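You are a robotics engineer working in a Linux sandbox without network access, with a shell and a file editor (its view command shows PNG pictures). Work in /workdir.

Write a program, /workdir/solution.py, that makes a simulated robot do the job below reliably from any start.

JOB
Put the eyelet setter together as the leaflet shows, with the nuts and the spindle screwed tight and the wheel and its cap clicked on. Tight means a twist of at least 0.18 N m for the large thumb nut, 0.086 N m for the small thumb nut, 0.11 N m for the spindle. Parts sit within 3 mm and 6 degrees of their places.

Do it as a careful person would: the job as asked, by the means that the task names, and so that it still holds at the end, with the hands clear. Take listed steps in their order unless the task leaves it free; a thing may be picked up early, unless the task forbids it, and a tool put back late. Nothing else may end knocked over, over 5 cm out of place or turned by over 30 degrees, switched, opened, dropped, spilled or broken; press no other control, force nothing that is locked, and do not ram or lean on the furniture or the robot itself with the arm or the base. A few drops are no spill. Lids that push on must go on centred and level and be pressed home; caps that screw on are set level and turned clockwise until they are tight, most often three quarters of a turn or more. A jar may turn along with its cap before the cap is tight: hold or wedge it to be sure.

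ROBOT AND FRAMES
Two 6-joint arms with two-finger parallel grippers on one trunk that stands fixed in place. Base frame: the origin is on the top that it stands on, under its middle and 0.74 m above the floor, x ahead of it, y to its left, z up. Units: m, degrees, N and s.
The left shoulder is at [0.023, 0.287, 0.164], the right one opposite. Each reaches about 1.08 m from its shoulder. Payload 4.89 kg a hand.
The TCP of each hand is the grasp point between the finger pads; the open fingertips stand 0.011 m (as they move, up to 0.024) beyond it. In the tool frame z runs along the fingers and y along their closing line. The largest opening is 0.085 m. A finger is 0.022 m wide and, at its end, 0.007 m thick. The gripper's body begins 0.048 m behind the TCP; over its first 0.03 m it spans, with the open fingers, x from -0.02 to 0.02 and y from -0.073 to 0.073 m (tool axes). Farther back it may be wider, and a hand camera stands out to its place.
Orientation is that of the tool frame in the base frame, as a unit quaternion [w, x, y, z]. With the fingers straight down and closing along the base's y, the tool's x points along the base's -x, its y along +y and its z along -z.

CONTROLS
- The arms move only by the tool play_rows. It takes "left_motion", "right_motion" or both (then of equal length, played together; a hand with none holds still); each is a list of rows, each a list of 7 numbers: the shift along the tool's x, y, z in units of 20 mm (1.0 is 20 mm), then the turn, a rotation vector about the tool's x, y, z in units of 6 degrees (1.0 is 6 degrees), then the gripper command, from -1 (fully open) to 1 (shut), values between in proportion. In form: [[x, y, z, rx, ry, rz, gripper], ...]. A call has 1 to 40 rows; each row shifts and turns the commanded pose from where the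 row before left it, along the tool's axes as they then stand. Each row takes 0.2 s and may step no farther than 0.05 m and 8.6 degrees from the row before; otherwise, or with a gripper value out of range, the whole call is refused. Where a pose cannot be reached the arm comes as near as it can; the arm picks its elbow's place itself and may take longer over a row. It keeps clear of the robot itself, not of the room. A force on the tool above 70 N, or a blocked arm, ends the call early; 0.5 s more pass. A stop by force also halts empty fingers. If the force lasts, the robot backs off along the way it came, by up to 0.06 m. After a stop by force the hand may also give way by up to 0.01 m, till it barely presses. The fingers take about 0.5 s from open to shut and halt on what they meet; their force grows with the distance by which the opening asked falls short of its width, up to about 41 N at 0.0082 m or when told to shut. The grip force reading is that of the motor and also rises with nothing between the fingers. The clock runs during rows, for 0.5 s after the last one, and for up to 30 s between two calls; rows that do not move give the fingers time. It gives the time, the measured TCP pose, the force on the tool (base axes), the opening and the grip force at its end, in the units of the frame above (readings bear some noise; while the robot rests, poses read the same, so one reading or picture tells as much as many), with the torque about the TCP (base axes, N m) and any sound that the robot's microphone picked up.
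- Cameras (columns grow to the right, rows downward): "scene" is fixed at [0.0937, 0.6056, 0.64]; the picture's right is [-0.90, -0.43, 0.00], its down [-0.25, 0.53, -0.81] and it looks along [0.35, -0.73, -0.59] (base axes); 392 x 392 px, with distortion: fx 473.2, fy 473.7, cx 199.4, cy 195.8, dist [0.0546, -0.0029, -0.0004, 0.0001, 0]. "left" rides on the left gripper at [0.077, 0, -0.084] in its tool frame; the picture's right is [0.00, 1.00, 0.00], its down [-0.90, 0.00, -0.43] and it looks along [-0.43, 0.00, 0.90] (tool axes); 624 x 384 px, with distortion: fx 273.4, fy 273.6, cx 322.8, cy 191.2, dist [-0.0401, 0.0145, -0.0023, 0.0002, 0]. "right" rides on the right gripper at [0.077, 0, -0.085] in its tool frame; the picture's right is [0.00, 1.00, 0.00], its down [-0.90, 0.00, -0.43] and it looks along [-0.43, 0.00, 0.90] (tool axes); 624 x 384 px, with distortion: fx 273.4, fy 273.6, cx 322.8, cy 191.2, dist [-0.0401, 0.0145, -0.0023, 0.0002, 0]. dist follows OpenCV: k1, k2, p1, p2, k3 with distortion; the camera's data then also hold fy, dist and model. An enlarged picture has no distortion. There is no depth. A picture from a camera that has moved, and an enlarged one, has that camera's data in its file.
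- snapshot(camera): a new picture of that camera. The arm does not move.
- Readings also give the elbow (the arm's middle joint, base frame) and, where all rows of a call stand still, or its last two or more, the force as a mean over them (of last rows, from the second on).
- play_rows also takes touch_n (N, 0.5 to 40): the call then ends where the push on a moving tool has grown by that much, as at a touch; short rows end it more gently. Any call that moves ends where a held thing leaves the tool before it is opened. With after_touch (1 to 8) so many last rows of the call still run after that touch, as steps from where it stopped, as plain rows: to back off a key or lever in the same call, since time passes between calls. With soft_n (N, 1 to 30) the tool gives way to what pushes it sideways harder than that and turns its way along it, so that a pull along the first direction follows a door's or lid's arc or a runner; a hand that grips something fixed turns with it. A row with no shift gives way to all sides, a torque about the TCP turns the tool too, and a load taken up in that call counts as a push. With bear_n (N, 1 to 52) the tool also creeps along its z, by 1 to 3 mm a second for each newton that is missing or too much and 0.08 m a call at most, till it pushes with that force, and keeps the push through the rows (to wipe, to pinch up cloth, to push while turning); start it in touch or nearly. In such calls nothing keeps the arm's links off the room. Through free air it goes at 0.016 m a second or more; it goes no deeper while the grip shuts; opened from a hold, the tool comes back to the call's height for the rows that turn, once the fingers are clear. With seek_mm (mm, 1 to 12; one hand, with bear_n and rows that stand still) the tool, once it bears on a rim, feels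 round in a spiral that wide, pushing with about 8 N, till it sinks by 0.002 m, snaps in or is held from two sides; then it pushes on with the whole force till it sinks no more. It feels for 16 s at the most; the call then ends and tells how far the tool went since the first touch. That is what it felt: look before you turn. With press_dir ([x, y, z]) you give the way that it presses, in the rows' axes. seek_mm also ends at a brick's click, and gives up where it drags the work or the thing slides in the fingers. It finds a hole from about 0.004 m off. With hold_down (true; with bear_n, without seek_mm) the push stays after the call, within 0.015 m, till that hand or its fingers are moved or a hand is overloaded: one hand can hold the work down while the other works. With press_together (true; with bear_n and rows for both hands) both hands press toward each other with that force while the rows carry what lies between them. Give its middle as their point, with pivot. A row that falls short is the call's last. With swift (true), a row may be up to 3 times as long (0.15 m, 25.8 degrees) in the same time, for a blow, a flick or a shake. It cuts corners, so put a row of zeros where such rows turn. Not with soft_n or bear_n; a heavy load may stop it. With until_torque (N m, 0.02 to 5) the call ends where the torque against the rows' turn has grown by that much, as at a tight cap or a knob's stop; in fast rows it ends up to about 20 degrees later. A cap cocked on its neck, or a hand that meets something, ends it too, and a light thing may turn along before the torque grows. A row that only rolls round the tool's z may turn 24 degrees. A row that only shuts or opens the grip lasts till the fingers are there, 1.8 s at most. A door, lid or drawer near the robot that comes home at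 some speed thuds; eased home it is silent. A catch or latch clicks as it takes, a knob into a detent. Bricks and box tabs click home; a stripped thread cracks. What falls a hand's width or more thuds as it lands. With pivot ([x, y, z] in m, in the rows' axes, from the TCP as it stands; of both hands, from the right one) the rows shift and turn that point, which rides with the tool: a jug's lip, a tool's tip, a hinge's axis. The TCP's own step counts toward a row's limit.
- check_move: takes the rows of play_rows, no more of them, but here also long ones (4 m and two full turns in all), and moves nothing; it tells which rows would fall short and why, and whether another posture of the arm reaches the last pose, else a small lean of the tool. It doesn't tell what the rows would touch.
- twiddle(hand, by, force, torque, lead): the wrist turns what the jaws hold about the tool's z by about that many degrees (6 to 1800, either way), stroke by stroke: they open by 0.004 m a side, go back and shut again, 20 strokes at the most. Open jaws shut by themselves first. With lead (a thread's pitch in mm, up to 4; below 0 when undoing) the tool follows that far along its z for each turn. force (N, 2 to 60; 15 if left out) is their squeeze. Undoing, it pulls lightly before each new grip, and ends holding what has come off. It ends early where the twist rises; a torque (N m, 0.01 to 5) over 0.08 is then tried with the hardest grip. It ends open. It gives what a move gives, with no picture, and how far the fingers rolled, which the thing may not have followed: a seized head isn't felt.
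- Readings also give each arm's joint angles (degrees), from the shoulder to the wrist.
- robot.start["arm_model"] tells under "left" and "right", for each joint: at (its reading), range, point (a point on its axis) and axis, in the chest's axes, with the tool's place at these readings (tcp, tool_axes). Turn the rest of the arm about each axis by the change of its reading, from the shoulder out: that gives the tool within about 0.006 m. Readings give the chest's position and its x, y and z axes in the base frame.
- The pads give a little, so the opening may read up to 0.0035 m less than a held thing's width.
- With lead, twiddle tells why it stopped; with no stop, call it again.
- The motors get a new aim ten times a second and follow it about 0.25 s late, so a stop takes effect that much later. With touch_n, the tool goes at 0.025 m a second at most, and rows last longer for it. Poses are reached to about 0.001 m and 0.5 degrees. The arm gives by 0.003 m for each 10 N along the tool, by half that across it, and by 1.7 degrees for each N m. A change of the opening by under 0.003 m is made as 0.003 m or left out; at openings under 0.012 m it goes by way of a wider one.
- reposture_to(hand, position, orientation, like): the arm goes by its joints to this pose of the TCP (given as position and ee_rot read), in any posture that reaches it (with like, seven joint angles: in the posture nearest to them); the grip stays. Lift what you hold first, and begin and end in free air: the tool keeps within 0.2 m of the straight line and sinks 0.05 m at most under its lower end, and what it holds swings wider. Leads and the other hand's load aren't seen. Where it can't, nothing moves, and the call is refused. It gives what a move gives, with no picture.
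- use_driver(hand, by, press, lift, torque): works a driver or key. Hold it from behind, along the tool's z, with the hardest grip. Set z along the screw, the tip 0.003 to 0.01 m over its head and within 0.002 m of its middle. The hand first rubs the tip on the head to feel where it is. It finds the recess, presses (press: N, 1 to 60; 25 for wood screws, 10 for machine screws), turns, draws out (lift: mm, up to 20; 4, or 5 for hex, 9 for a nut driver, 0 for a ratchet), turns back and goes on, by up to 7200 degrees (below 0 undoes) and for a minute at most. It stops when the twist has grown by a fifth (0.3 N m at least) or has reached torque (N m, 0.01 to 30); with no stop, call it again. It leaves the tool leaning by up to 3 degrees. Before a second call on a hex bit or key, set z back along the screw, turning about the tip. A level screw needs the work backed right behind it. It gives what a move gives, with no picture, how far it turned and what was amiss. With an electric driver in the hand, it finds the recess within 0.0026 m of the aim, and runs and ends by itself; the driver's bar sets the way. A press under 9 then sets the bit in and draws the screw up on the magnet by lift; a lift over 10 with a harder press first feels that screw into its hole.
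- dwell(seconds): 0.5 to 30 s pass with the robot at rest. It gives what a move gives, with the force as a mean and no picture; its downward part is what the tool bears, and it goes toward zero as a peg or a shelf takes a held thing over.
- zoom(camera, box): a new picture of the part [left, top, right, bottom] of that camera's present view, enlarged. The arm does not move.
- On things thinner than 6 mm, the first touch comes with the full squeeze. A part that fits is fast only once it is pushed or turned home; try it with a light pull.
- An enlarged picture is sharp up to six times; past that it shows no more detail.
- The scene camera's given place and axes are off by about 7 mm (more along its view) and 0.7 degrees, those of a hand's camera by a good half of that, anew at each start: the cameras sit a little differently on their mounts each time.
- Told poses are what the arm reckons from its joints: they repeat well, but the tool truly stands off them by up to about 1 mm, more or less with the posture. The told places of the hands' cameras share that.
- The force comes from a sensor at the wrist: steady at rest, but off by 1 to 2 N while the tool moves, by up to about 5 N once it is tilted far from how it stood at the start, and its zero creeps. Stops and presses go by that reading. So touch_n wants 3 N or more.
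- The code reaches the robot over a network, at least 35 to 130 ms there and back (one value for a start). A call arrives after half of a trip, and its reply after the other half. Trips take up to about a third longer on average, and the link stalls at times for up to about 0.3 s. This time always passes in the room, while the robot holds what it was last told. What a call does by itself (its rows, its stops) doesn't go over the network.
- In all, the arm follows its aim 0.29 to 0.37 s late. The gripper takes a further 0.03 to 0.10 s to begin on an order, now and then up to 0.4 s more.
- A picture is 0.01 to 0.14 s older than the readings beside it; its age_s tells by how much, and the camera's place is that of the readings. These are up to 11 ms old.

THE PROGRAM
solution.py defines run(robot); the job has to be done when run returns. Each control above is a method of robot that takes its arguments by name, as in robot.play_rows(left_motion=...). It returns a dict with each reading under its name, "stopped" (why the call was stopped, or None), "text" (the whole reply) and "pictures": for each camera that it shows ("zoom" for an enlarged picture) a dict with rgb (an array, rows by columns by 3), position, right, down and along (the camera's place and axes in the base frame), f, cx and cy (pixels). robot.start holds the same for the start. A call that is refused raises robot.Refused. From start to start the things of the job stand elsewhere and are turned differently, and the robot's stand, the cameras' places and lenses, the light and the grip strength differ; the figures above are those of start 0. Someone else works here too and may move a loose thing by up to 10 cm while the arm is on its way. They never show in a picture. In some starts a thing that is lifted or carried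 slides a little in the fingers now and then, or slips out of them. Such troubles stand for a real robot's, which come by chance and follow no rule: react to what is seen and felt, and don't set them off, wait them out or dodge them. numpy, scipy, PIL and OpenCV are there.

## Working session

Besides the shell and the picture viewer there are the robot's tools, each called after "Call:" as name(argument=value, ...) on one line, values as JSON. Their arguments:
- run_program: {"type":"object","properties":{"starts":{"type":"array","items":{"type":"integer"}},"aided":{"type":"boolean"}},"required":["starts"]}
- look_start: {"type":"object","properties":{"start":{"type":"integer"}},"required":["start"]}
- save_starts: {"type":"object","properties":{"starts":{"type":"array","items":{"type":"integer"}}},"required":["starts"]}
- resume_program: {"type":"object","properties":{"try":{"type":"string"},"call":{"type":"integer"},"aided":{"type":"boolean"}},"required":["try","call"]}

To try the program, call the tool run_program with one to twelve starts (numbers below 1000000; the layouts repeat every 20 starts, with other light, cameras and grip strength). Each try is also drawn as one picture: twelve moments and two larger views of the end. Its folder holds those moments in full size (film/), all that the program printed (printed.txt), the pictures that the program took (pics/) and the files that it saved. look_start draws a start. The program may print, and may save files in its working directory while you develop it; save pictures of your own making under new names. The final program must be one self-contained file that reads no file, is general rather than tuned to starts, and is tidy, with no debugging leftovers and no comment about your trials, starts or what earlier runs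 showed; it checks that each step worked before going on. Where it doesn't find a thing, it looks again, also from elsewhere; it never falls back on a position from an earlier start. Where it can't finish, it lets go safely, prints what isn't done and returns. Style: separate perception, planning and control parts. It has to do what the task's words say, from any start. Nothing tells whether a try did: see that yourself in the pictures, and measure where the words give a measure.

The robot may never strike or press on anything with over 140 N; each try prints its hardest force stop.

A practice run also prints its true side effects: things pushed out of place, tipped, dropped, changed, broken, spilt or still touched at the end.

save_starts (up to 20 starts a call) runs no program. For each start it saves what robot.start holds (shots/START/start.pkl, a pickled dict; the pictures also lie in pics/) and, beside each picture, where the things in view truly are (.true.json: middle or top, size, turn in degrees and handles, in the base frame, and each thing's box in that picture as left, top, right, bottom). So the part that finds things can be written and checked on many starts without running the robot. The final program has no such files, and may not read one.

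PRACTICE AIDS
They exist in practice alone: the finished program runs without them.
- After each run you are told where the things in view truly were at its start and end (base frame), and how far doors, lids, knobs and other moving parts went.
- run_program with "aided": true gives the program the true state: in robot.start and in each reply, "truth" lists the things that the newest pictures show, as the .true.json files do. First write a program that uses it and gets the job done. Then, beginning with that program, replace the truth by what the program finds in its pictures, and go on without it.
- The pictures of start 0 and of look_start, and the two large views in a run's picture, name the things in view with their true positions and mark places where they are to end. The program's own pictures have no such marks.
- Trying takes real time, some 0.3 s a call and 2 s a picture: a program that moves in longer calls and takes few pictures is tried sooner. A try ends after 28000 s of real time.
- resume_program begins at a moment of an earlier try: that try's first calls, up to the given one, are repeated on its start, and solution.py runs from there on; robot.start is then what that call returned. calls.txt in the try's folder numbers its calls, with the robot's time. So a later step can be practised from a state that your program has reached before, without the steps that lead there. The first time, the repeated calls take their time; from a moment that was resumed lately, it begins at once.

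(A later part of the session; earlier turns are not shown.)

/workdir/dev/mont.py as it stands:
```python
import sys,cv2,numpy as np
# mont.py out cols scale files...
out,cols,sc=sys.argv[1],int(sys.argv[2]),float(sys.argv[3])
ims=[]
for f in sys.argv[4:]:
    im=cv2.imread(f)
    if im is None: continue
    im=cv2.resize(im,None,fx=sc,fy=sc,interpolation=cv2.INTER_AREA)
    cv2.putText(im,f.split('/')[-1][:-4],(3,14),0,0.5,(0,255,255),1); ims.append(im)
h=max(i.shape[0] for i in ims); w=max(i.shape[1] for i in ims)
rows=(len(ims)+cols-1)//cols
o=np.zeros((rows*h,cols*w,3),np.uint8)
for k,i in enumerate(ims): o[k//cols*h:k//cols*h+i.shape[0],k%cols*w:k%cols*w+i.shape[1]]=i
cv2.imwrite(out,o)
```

Call:
run_program(starts=[100,101,102,103,104,105,106,107,108,109])

```text
start 100: the program ran to its end; ended at 1018 s after 654 calls; force stops 0; side effects: none; picture: runs/052_start100/film.png
truly, at the start (base frame, m): lower die middle [0.48, -0.005, 0.037], turned -90.0 degrees; cloth fence middle [0.27, -0.14, 0.016], turned -87.0 degrees; return spring middle [0.414, 0.175, 0.029], turned -161.0 degrees; buffer middle [0.232, 0.113, 0.015], turned 59.0 degrees; return spring middle [0.427, -0.306, 0.029], turned -54.0 degrees; buffer middle [0.309, -0.247, 0.015], turned -107.0 degrees; ram plate middle [0.36, 0.162, 0.016], turned -87.0 degrees; top punch middle [0.499, -0.428, 0.028], turned -34.0 degrees; yoke middle [0.37, -0.43, 0.016], turned -18.0 degrees; large thumb nut middle [0.154, -0.114, 0.007], turned 50.0 degrees; large thumb nut middle [0.265, -0.275, 0.016], turned 90.0 degrees; small thumb nut middle [0.275, 0.141, 0.016], turned -168.0 degrees; spindle middle [0.491, -0.21, 0.022], turned -122.0 degrees; hand wheel middle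 [0.548, 0.169, 0.02], turned -26.0 degrees; hub cap middle [0.439, -0.254, 0.015], turned -122.0 degrees; leaflet middle [0.634, -0.14, 0.142], turned -90.0 degrees
truly, at the end (base frame, m): lower die middle [0.368, -0.139, 0.031], turned -75.0 degrees; cloth fence middle [0.416, -0.14, 0.038], turned -90.0 degrees; return spring middle [0.367, -0.187, 0.051], turned 169.0 degrees; buffer middle [0.368, -0.187, 0.091], turned 59.0 degrees; return spring middle [0.368, -0.092, 0.051], turned -24.0 degrees; buffer middle [0.368, -0.091, 0.091], turned -93.0 degrees; ram plate middle [0.368, -0.139, 0.078], turned -90.0 degrees; yoke middle [0.368, -0.14, 0.113], turned 90.0 degrees; large thumb nut middle [0.368, -0.188, 0.127], turned 171.0 degrees; large thumb nut middle [0.368, -0.092, 0.127], turned -87.0 degrees; small thumb nut middle [0.416, -0.159, 0.052], turned 101.0 degrees; spindle middle [0.368, -0.14, 0.126], turned 35.0 degrees; hand wheel middle [0.368, -0.14, 0.151], turned -56.0 degrees; hub cap middle [0.368, -0.14, 0.162], turned -91.0 degrees
The eyelet setter is put together.

start 101: the program ran to its end; ended at 1207 s after 808 calls; force stops 0; side effects: none; picture: runs/052_start101/film.png
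truly, at the start (base frame, m): lower die middle [0.48, -0.005, 0.037], turned -90.0 degrees; cloth fence middle [0.27, -0.14, 0.016], turned -87.0 degrees; return spring middle [0.529, 0.17, 0.029], turned -144.0 degrees; buffer middle [0.314, 0.138, 0.015], turned -177.0 degrees; return spring middle [0.286, -0.364, 0.029], turned -135.0 degrees; buffer middle [0.279, -0.234, 0.015], turned 70.0 degrees; ram plate middle [0.371, 0.015, 0.016], turned 173.0 degrees; top punch middle [0.325, -0.372, 0.028], turned 7.0 degrees; yoke middle [0.34, -0.452, 0.016], turned 152.0 degrees; large thumb nut middle [0.135, -0.051, 0.007], turned -27.0 degrees; large thumb nut middle [0.265, -0.275, 0.016], turned 90.0 degrees; small thumb nut middle [0.497, -0.203, 0.016], turned 6.0 degrees; spindle middle [0.467, -0.074, 0.022], turned 16.0 degrees; hand wheel middle [0.495, 0.085, 0.02], turned 90.0 degrees; hub cap middle [0.458, -0.395, 0.015], turned -32.0 degrees; leaflet middle [0.634, -0.14, 0.142], turned -90.0 degrees
truly, at the end (base frame, m): lower die middle [0.369, -0.139, 0.031], turned -75.0 degrees; cloth fence middle [0.416, -0.138, 0.038], turned -90.0 degrees; return spring middle [0.368, -0.187, 0.051], turned -173.0 degrees; buffer middle [0.368, -0.186, 0.091], turned 169.0 degrees; return spring middle [0.368, -0.092, 0.051], turned -104.0 degrees; ram plate middle [0.368, -0.139, 0.078], turned 90.0 degrees; yoke middle [0.368, -0.139, 0.113], turned -90.0 degrees; large thumb nut middle [0.368, -0.187, 0.127], turned 34.0 degrees; large thumb nut middle [0.368, -0.091, 0.127], turned -88.0 degrees; small thumb nut middle [0.416, -0.159, 0.052], turned 63.0 degrees; spindle middle [0.368, -0.139, 0.126], turned -6.0 degrees; hand wheel middle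 [0.368, -0.139, 0.151], turned 77.0 degrees; hub cap middle [0.368, -0.139, 0.162], turned -32.0 degrees
The eyelet setter is put together.

start 102: the program ran to its end; ended at 1156 s after 724 calls; force stops 0; side effects: none; picture: runs/052_start102/film.png
truly, at the start (base frame, m): lower die middle [0.48, 0.195, 0.037], turned -90.0 degrees; cloth fence middle [0.261, 0.046, 0.016], turned 9.0 degrees; return spring middle [0.296, 0.092, 0.029], turned -40.0 degrees; buffer middle [0.241, 0.33, 0.015], turned 26.0 degrees; return spring middle [0.443, -0.223, 0.029], turned 175.0 degrees; buffer middle [0.317, -0.051, 0.015], turned 50.0 degrees; ram plate middle [0.373, 0.299, 0.016], turned -96.0 degrees; top punch middle [0.388, -0.163, 0.028], turned -161.0 degrees; yoke middle [0.305, -0.248, 0.016], turned -87.0 degrees; large thumb nut middle [0.27, 0.263, 0.016], turned -154.0 degrees; small thumb nut middle [0.291, 0.158, 0.016], turned 180.0 degrees; spindle middle [0.461, -0.116, 0.022], turned 56.0 degrees; hand wheel middle [0.454, 0.335, 0.02], turned -140.0 degrees; hub cap middle [0.47, -0.014, 0.015], turned 71.0 degrees; leaflet middle [0.634, 0.06, 0.142], turned -90.0 degrees; setter base middle [0.38, 0.06, 0.071], turned -90.0 degrees
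truly, at the end (base frame, m): lower die middle [0.369, 0.06, 0.031], turned -120.0 degrees; cloth fence middle [0.417, 0.06, 0.038], turned -90.0 degrees; return spring middle [0.368, 0.108, 0.051], turned -40.0 degrees; return spring middle [0.368, 0.012, 0.051], turned -155.0 degrees; buffer middle [0.368, 0.108, 0.091], turned 51.0 degrees; ram plate middle [0.368, 0.06, 0.078], turned 90.0 degrees; yoke middle [0.368, 0.06, 0.113], turned -90.0 degrees; large thumb nut middle [0.368, 0.012, 0.127], turned -40.0 degrees; large thumb nut middle [0.368, 0.108, 0.127], turned -115.0 degrees; hand wheel middle [0.368, 0.06, 0.151], turned -170.0 degrees; hub cap middle [0.368, 0.06, 0.162], turned -92.0 degrees
The eyelet setter is put together.

start 103: the program ran to its end; ended at 1015 s after 682 calls; force stops 0; side effects: none; picture: runs/052_start103/film.png
truly, at the start (base frame, m): lower die middle [0.48, 0.095, 0.037], turned -90.0 degrees; cloth fence middle [0.253, -0.056, 0.016], turned -158.0 degrees; return spring middle [0.365, 0.277, 0.029], turned -35.0 degrees; buffer middle [0.506, -0.14, 0.015], turned -72.0 degrees; return spring middle [0.4, -0.323, 0.029], turned -70.0 degrees; buffer middle [0.261, -0.128, 0.015], turned -84.0 degrees; ram plate middle [0.353, 0.169, 0.016], turned -101.0 degrees; top punch middle [0.308, -0.319, 0.028], turned 33.0 degrees; yoke middle [0.31, -0.255, 0.016], turned 3.0 degrees; large thumb nut middle [0.202, 0.156, 0.012], turned -60.0 degrees; large thumb nut middle [0.319, -0.163, 0.016], turned 118.0 degrees; small thumb nut middle [0.357, 0.066, 0.016], turned -133.0 degrees; spindle middle [0.46, -0.213, 0.022], turned -96.0 degrees; hand wheel middle [0.455, 0.255, 0.02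], turned -168.0 degrees; hub cap middle [0.519, -0.284, 0.015], turned 31.0 degrees; leaflet middle [0.634, -0.04, 0.142], turned -90.0 degrees
truly, at the end (base frame, m): lower die middle [0.369, -0.039, 0.031], turned -105.0 degrees; cloth fence middle [0.417, -0.04, 0.038], turned -90.0 degrees; return spring middle [0.369, -0.088, 0.051], turned -80.0 degrees; return spring middle [0.368, 0.008, 0.051], turned -28.0 degrees; buffer middle [0.369, 0.008, 0.091], turned -69.0 degrees; ram plate middle [0.369, -0.04, 0.078], turned -90.0 degrees; yoke middle [0.369, -0.04, 0.113], turned 90.0 degrees; large thumb nut middle [0.368, -0.088, 0.127], turned -95.0 degrees; large thumb nut middle [0.368, 0.008, 0.127], turned -79.0 degrees; small thumb nut middle [0.416, -0.06, 0.052], turned -124.0 degrees; spindle middle [0.369, -0.04, 0.126], turned -26.0 degrees; hand wheel middle [0.369, -0.04, 0.151], turned 147.0 degrees; hub cap middle [0.369, -0.04, 0.162], turned 76.0 degrees
The eyelet setter is put together.

start 104: the program ran to its end; ended at 1083 s after 689 calls; force stops 0; side effects: none; picture: runs/052_start104/film.png
truly, at the start (base frame, m): lower die middle [0.48, 0.095, 0.037], turned -90.0 degrees; cloth fence middle [0.274, -0.006, 0.016], turned -93.0 degrees; return spring middle [0.302, 0.246, 0.029], turned 49.0 degrees; buffer middle [0.434, -0.152, 0.015], turned 167.0 degrees; return spring middle [0.51, -0.024, 0.029], turned 136.0 degrees; buffer middle [0.261, -0.113, 0.015], turned 135.0 degrees; ram plate middle [0.363, 0.226, 0.016], turned -96.0 degrees; top punch middle [0.512, -0.096, 0.028], turned -115.0 degrees; yoke middle [0.292, -0.3, 0.016], turned -159.0 degrees; large thumb nut middle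 [0.241, 0.167, 0.016], turned -12.0 degrees; large thumb nut middle [0.318, -0.189, 0.016], turned 140.0 degrees; small thumb nut middle [0.256, 0.246, 0.016], turned 89.0 degrees; spindle middle [0.486, 0.024, 0.022], turned 150.0 degrees; hand wheel middle [0.45, 0.249, 0.02], turned -93.0 degrees; hub cap middle [0.504, -0.139, 0.015], turned 99.0 degrees; leaflet middle [0.634, -0.04, 0.142], turned -90.0 degrees
truly, at the end (base frame, m): lower die middle [0.368, -0.039, 0.031], turned -105.0 degrees; cloth fence middle [0.416, -0.039, 0.038], turned -90.0 degrees; return spring middle [0.367, -0.088, 0.051], turned 18.0 degrees; return spring middle [0.367, 0.008, 0.051], turned 150.0 degrees; ram plate middle [0.368, -0.04, 0.078], turned -90.0 degrees; top punch middle [0.368, -0.04, 0.078], turned -101.0 degrees; yoke middle [0.368, -0.04, 0.113], turned -90.0 degrees; large thumb nut middle [0.368, -0.087, 0.127], turned 122.0 degrees; large thumb nut middle [0.368, 0.009, 0.127], turned -45.0 degrees; small thumb nut middle [0.416, -0.06, 0.052], turned -5.0 degrees; spindle middle [0.368, -0.04, 0.126], turned -13.0 degrees; hand wheel middle [0.368, -0.04, 0.151], turned -139.0 degrees; hub cap middle [0.368, -0.04, 0.162], turned 84.0 degrees
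The eyelet setter is put together.

start 105: the program ran to its end; ended at 1683 s after 1316 calls; force stops 0; side effects: none; picture: runs/052_start105/film.png
truly, at the start (base frame, m): lower die middle [0.48, 0.145, 0.037], turned -90.0 degrees; cloth fence middle [0.26, -0.029, 0.016], turned 88.0 degrees; return spring middle [0.456, -0.112, 0.029], turned -12.0 degrees; buffer middle [0.289, 0.131, 0.015], turned 162.0 degrees; return spring middle [0.377, -0.106, 0.029], turned -70.0 degrees; buffer middle [0.335, -0.125, 0.015], turned -90.0 degrees; ram plate middle [0.344, 0.254, 0.016], turned -33.0 degrees; top punch middle [0.4, -0.235, 0.028], turned -112.0 degrees; yoke middle [0.31, -0.205, 0.016], turned 3.0 degrees; large thumb nut middle [0.216, 0.237, 0.016], turned 176.0 degrees; large thumb nut middle [0.265, -0.125, 0.016], turned 90.0 degrees; small thumb nut middle [0.498, 0.327, 0.016], turned -69.0 degrees; spindle middle [0.287, -0.275, 0.022], turned 51.0 degrees; hand wheel middle [0.581, 0.28, 0.02], turned 30.0 degrees; hub cap middle [0.364, -0.303, 0.015], turned -68.0 degrees; leaflet middle [0.634, 0.01, 0.142], turned -90.0 degrees
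truly, at the end (base frame, m): lower die middle [0.369, 0.01, 0.031], turned -120.0 degrees; cloth fence middle [0.417, 0.009, 0.038], turned -90.0 degrees; return spring middle [0.369, -0.039, 0.051], turned -162.0 degrees; return spring middle [0.368, 0.057, 0.051], turned -74.0 degrees; ram plate middle [0.369, 0.009, 0.078], turned -90.0 degrees; yoke middle [0.368, 0.009, 0.113], turned 90.0 degrees; large thumb nut middle [0.369, -0.039, 0.127], turned -75.0 degrees; large thumb nut middle [0.369, 0.057, 0.127], turned -104.0 degrees; small thumb nut middle [0.417, -0.011, 0.052], turned 5.0 degrees; hand wheel middle [0.368, 0.009, 0.151], turned 45.0 degrees; hub cap middle [0.368, 0.009, 0.162], turned -30.0 degrees
Another attempt, since the return spring wasn't where the jaws closed.
Another attempt, since the return spring can't be taken.
The eyelet setter is put together.

start 106: the program ran to its end; ended at 1133 s after 768 calls; force stops 0; side effects: none; picture: runs/052_start106/film.png
truly, at the start (base frame, m): lower die middle [0.48, 0.245, 0.037], turned -90.0 degrees; cloth fence middle [0.217, 0.078, 0.016], turned -85.0 degrees; return spring middle [0.465, 0.029, 0.029], turned -128.0 degrees; buffer middle [0.487, 0.395, 0.015], turned 72.0 degrees; return spring middle [0.404, -0.149, 0.029], turned 59.0 degrees; buffer middle [0.285, 0.04, 0.015], turned 143.0 degrees; ram plate middle [0.303, 0.376, 0.016], turned 63.0 degrees; top punch middle [0.415, -0.067, 0.028], turned -26.0 degrees; yoke middle [0.347, -0.176, 0.016], turned -88.0 degrees; large thumb nut middle [0.154, 0.211, 0.007], turned 5.0 degrees; large thumb nut middle [0.265, -0.025, 0.016], turned 90.0 degrees; small thumb nut middle [0.319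, 0.255, 0.016], turned -122.0 degrees; spindle middle [0.451, -0.033, 0.022], turned -40.0 degrees; hand wheel middle [0.561, 0.388, 0.02], turned -90.0 degrees; hub cap middle [0.503, -0.137, 0.015], turned -35.0 degrees; leaflet middle [0.634, 0.11, 0.142], turned -90.0 degrees
truly, at the end (base frame, m): lower die middle [0.368, 0.11, 0.031], turned -135.0 degrees; cloth fence middle [0.415, 0.11, 0.038], turned -91.0 degrees; buffer middle [0.367, 0.062, 0.091], turned 26.0 degrees; ram plate middle [0.368, 0.111, 0.078], turned -91.0 degrees; yoke middle [0.368, 0.111, 0.113], turned -91.0 degrees; large thumb nut middle [0.367, 0.062, 0.127], turned -17.0 degrees; large thumb nut middle [0.368, 0.158, 0.127], turned -113.0 degrees; small thumb nut middle [0.416, 0.09, 0.052], turned -50.0 degrees; hand wheel middle [0.368, 0.111, 0.151], turned -89.0 degrees; hub cap middle [0.368, 0.111, 0.162], turned 54.0 degrees
Another attempt, since the large thumb nut slipped from the fingers.
Another attempt, since the large thumb nut slipped from the fingers.
The eyelet setter is put together.

start 107: the program ran to its end; ended at 1188 s after 803 calls; force stops 0; side effects: none; picture: runs/052_start107/film.png
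truly, at the start (base frame, m): lower die middle [0.48, 0.195, 0.037], turned -90.0 degrees; cloth fence middle [0.222, 0.012, 0.016], turned -106.0 degrees; return spring middle [0.224, 0.316, 0.029], turned 3.0 degrees; buffer middle [0.292, 0.22, 0.015], turned 47.0 degrees; return spring middle [0.491, -0.001, 0.029], turned 104.0 degrees; buffer middle [0.29, 0.006, 0.015], turned 45.0 degrees; ram plate middle [0.411, 0.34, 0.016], turned 99.0 degrees; top punch middle [0.491, -0.193, 0.028], turned -148.0 degrees; yoke middle [0.3, -0.184, 0.016], turned -19.0 degrees; large thumb nut middle [0.162, 0.26, 0.007], turned -163.0 degrees; large thumb nut middle [0.265, -0.075, 0.016], turned 90.0 degrees; small thumb nut middle [0.31, 0.319, 0.016], turned 83.0 degrees; spindle middle [0.44, -0.229, 0.022], turned 67.0 degrees; hand wheel middle [0.508, 0.324, 0.02], turned 49.0 degrees; hub cap middle [0.42, -0.057, 0.015], turned -66.0 degrees; leaflet middle [0.634, 0.06, 0.142], turned -90.0 degrees
truly, at the end (base frame, m): lower die middle [0.368, 0.061, 0.031], turned 30.0 degrees; cloth fence middle [0.416, 0.06, 0.038], turned -90.0 degrees; buffer middle [0.368, 0.013, 0.091], turned 17.0 degrees; return spring middle [0.368, 0.109, 0.051], turned 104.0 degrees; buffer middle [0.368, 0.109, 0.091], turned 29.0 degrees; ram plate middle [0.367, 0.061, 0.078], turned -90.0 degrees; yoke middle [0.368, 0.061, 0.113], turned 90.0 degrees; large thumb nut middle [0.367, 0.013, 0.127], turned 68.0 degrees; large thumb nut middle [0.367, 0.109, 0.127], turned -115.0 degrees; small thumb nut middle [0.415, 0.041, 0.052], turned 142.0 degrees; hand wheel middle [0.368, 0.061, 0.151], turned 19.0 degrees; hub cap middle [0.368, 0.061, 0.162], turned -19.0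 degrees
Another attempt, since the lower die slipped from the fingers.
The eyelet setter is put together.

start 108: the program ran to its end; ended at 1161 s after 732 calls; force stops 0; side effects: none; picture: runs/052_start108/film.png
truly, at the start (base frame, m): lower die middle [0.48, 0.095, 0.037], turned -90.0 degrees; cloth fence middle [0.237, -0.085, 0.016], turned -1.0 degrees; return spring middle [0.291, 0.019, 0.029], turned -63.0 degrees; buffer middle [0.574, 0.238, 0.015], turned 91.0 degrees; return spring middle [0.476, -0.202, 0.029], turned 109.0 degrees; buffer middle [0.323, -0.152, 0.015], turned 109.0 degrees; ram plate middle [0.354, 0.272, 0.016], turned -94.0 degrees; top punch middle [0.534, -0.306, 0.028], turned -42.0 degrees; yoke middle [0.326, -0.265, 0.016], turned 172.0 degrees; large thumb nut middle [0.126, 0.123, 0.007], turned 175.0 degrees; large thumb nut middle [0.265, -0.175, 0.016], turned 90.0 degrees; small thumb nut middle [0.327, 0.124, 0.016], turned 50.0 degrees; spindle middle [0.306, -0.323, 0.022], turned 73.0 degrees; hand wheel middle [0.428, 0.253, 0.02], turned -147.0 degrees; hub cap middle [0.487, -0.283, 0.015], turned -163.0 degrees; leaflet middle [0.634, -0.04, 0.142], turned -90.0 degrees
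truly, at the end (base frame, m): lower die middle [0.369, -0.04, 0.031], turned -105.0 degrees; cloth fence middle [0.417, -0.039, 0.038], turned -90.0 degrees; return spring middle [0.368, 0.009, 0.051], turned -61.0 degrees; buffer middle [0.369, -0.087, 0.091], turned 78.0 degrees; return spring middle [0.368, -0.088, 0.051], turned 62.0 degrees; ram plate middle [0.369, -0.039, 0.078], turned 90.0 degrees; yoke middle [0.369, -0.04, 0.113], turned -90.0 degrees; large thumb nut middle [0.369, -0.088, 0.127], turned -32.0 degrees; large thumb nut middle [0.369, 0.008, 0.127], turned -81.0 degrees; small thumb nut middle [0.417, -0.06, 0.052], turned -31.0 degrees; hand wheel middle [0.369, -0.04, 0.151], turned 169.0 degrees; hub cap middle [0.369, -0.04, 0.162], turned -58.0 degrees
Another attempt, since the large thumb nut wasn't where the jaws closed.
The eyelet setter is put together.

start 109: the program ran to its end; ended at 1188 s after 755 calls; force stops 0; side effects: none; picture: runs/052_start109/film.png
truly, at the start (base frame, m): lower die middle [0.43, 0.095, 0.037], turned -90.0 degrees; cloth fence middle [0.197, -0.005, 0.016], turned -31.0 degrees; return spring middle [0.358, 0.272, 0.029], turned -136.0 degrees; buffer middle [0.447, 0.148, 0.015], turned -82.0 degrees; return spring middle [0.399, -0.334, 0.029], turned -179.0 degrees; buffer middle [0.26, -0.17, 0.015], turned 28.0 degrees; ram plate middle [0.192, 0.234, 0.016], turned 34.0 degrees; top punch middle [0.457, -0.18, 0.028], turned -63.0 degrees; yoke middle [0.278, -0.296, 0.016], turned -33.0 degrees; large thumb nut middle [0.096, 0.061, 0.007], turned -72.0 degrees; large thumb nut middle [0.215, -0.175, 0.016], turned 90.0 degrees; small thumb nut middle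 [0.334, 0.099, 0.016], turned -141.0 degrees; spindle middle [0.52, -0.285, 0.022], turned -152.0 degrees; hand wheel middle [0.433, 0.222, 0.02], turned 161.0 degrees; hub cap middle [0.451, -0.31, 0.015], turned -89.0 degrees; leaflet middle [0.584, -0.04, 0.142], turned -90.0 degrees
truly, at the end (base frame, m): lower die middle [0.318, -0.041, 0.031], turned -105.0 degrees; cloth fence middle [0.365, -0.04, 0.038], turned -90.0 degrees; return spring middle [0.318, -0.088, 0.051], turned 180.0 degrees; buffer middle [0.317, -0.088, 0.091], turned -157.0 degrees; return spring middle [0.317, 0.008, 0.051], turned -120.0 degrees; ram plate middle [0.318, -0.041, 0.078], turned -90.0 degrees; yoke middle [0.318, -0.04, 0.113], turned 90.0 degrees; large thumb nut middle [0.318, -0.088, 0.127], turned 119.0 degrees; large thumb nut middle [0.317, 0.008, 0.127], turned -107.0 degrees; small thumb nut middle [0.365, -0.06, 0.052], turned 143.0 degrees; hand wheel middle [0.318, -0.04, 0.151], turned 131.0 degrees; hub cap middle [0.318, -0.04, 0.162], turned -13.0 degrees
Another attempt, since the small thumb nut wasn't where the jaws closed.
The eyelet setter is put together.
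```

```bash
cd /workdir; python3 - <<'E'
import glob,cv2,numpy as np,re
ims=[]
for s in range(100,110):
    fs=sorted(glob.glob(f'runs/052_start{s}/pics/*_zoom.png'),key=lambda f:int(f.split('/')[-1].split('_')[0]))
    for f in (fs[-1],):
        im=cv2.imread(f); cv2.putText(im,f'{s}',(5,22),0,.8,(0,255,255),2); ims.append(cv2.resize(im,None,fx=.75,fy=.75,interpolation=cv2.INTER_AREA))
ims+= [np.zeros_like(ims[0])]*2
cv2.imwrite('pics/m1.png',np.vstack([np.hstack(ims[i:i+3]) for i in range(0,12,3)]))
E
ls runs/052_start105/pics/*.png | sed 's/.*\///;s/_zoom.png//' | sort -n | tr '\n' ' ' | cut -c1-1500
```

```text
000_left.png 000_right.png 000_scene.png 006 007 010 014 017 021 025 026 031 032 036 037 043 047 050 054 058 059 064 065 069 070 075 084 089 091 095 106 113 121 126 128 138 142 150 155 157 161 229 236 243 248 250 260 264 271 277 281 286 290 294 298 302 307 311 312 316 317 321 322 328 329 333 334 339 340 346 350 354 359 363 364 368 369 373 374 380 381 385 386 390 391 396 400 404 408 412 413 417 418 422 423 430 431 435 436 440 441 445 449 453 458 462 463 467 468 472 473 479 480 484 485 489 490 497 501 505 509 513 514 518 519 523 524 531 532 536 537 541 542 548 552 556 561 567 571 575 579 585 586 590 591 596 597 603 604 608 609 613 614 618 622 626 630 635 636 640 641 645 646 652 653 657 658 662 663 669 674 678 682 686 687 691 692 696 697 703 704 708 709 713 714 721 725 729 733 739 743 747 751 756 757 761 762 766 767 773 774 778 779 783 784 788 792 796 800 804 805 810 811 815 816 822 823 827 828 832 833 839 843 847 851 864 873 877 887 894 898 900 909 913 920 925 927 930 932 942 948 956 960 962 988 994 1002 1006 1008 1016 1022 1029 1033 1035 1044 1048 1055 1059 1061 1064 1081 1085 1093 1097 1099 1125 1131 1139 1143 1150 1158 1162 1164 1205 1211 1219 1223 1231 1239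 1243 1244 1252 1259 1263 1265 1268 1270 1306 1313 1320 1324 1326 1329 1346 1352 1359 1363 1365 1379 
```

View /workdir/pics/m1.png

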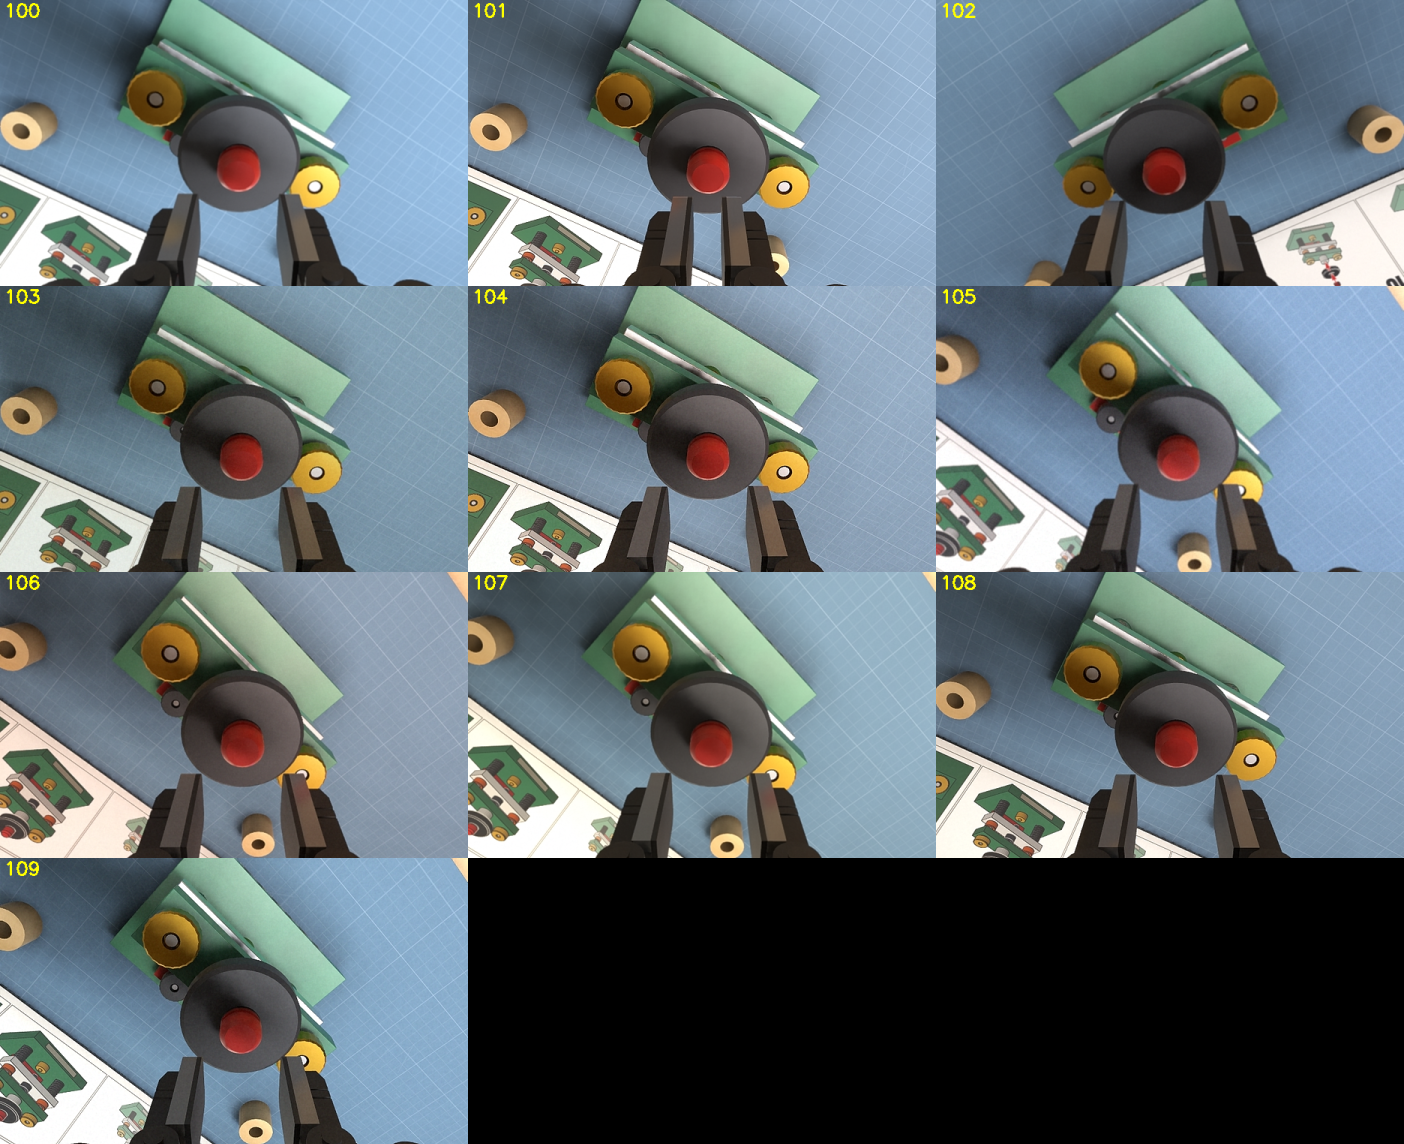

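```bash
cd /workdir && cat > dev/inner.py <<'E'
import glob,cv2,numpy as np,sys
run,lo,hi=sys.argv[1],int(sys.argv[2]),int(sys.argv[3])
ims=[]
for s in range(lo,hi):
    fs=sorted(glob.glob(f'runs/{run}_start{s}/pics/*_zoom.png'),key=lambda f:int(f.split('/')[-1].split('_')[0]))
    best=None
    for f in fs[30:]:
        im=cv2.imread(f); h=cv2.cvtColor(im,cv2.COLOR_BGR2HSV)
        m=((h[...,0]>5)&(h[...,0]<15)&(h[...,1]>170)&(h[...,2]>90)).astype(np.uint8)
        n,_,st,_=cv2.connectedComponentsWithStats(cv2.morphologyEx(m,cv2.MORPH_OPEN,np.ones((3,3))))
        g=((h[...,0]>45)&(h[...,0]<85)&(h[...,1]>50)).mean()
        if (st[1:,4]>500).sum()>=2 and g>.08: best=f
    im=cv2.imread(best) if best else np.zeros((384,624,3),np.uint8); cv2.putText(im,f'{s} {best and best.split("/")[-1]}',(5,22),0,.8,(0,255,255),2); ims.append(cv2.resize(im,(468,288),interpolation=cv2.INTER_AREA))
ims+= [np.zeros_like(ims[0])]*(-len(ims)%3)
cv2.imwrite('pics/m2.png',np.vstack([np.hstack(ims[i:i+3]) for i in range(0,len(ims),3)]))
E
python3 dev/inner.py 052 100 110; cd runs/052_start105/pics; python3 /workdir/dev/mont.py /workdir/pics/m1.png 4 0.56 264_zoom.png 271_zoom.png 277_zoom.png 281_zoom.png 286_zoom.png 290_zoom.png 294_zoom.png 298_zoom.png 302_zoom.png 346_zoom.png 350_zoom.png 354_zoom.png 359_zoom.png 396_zoom.png 400_zoom.png 839_zoom.png 843_zoom.png 851_zoom.png 864_zoom.png 873_zoom.png
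```

```text
(no output)
```

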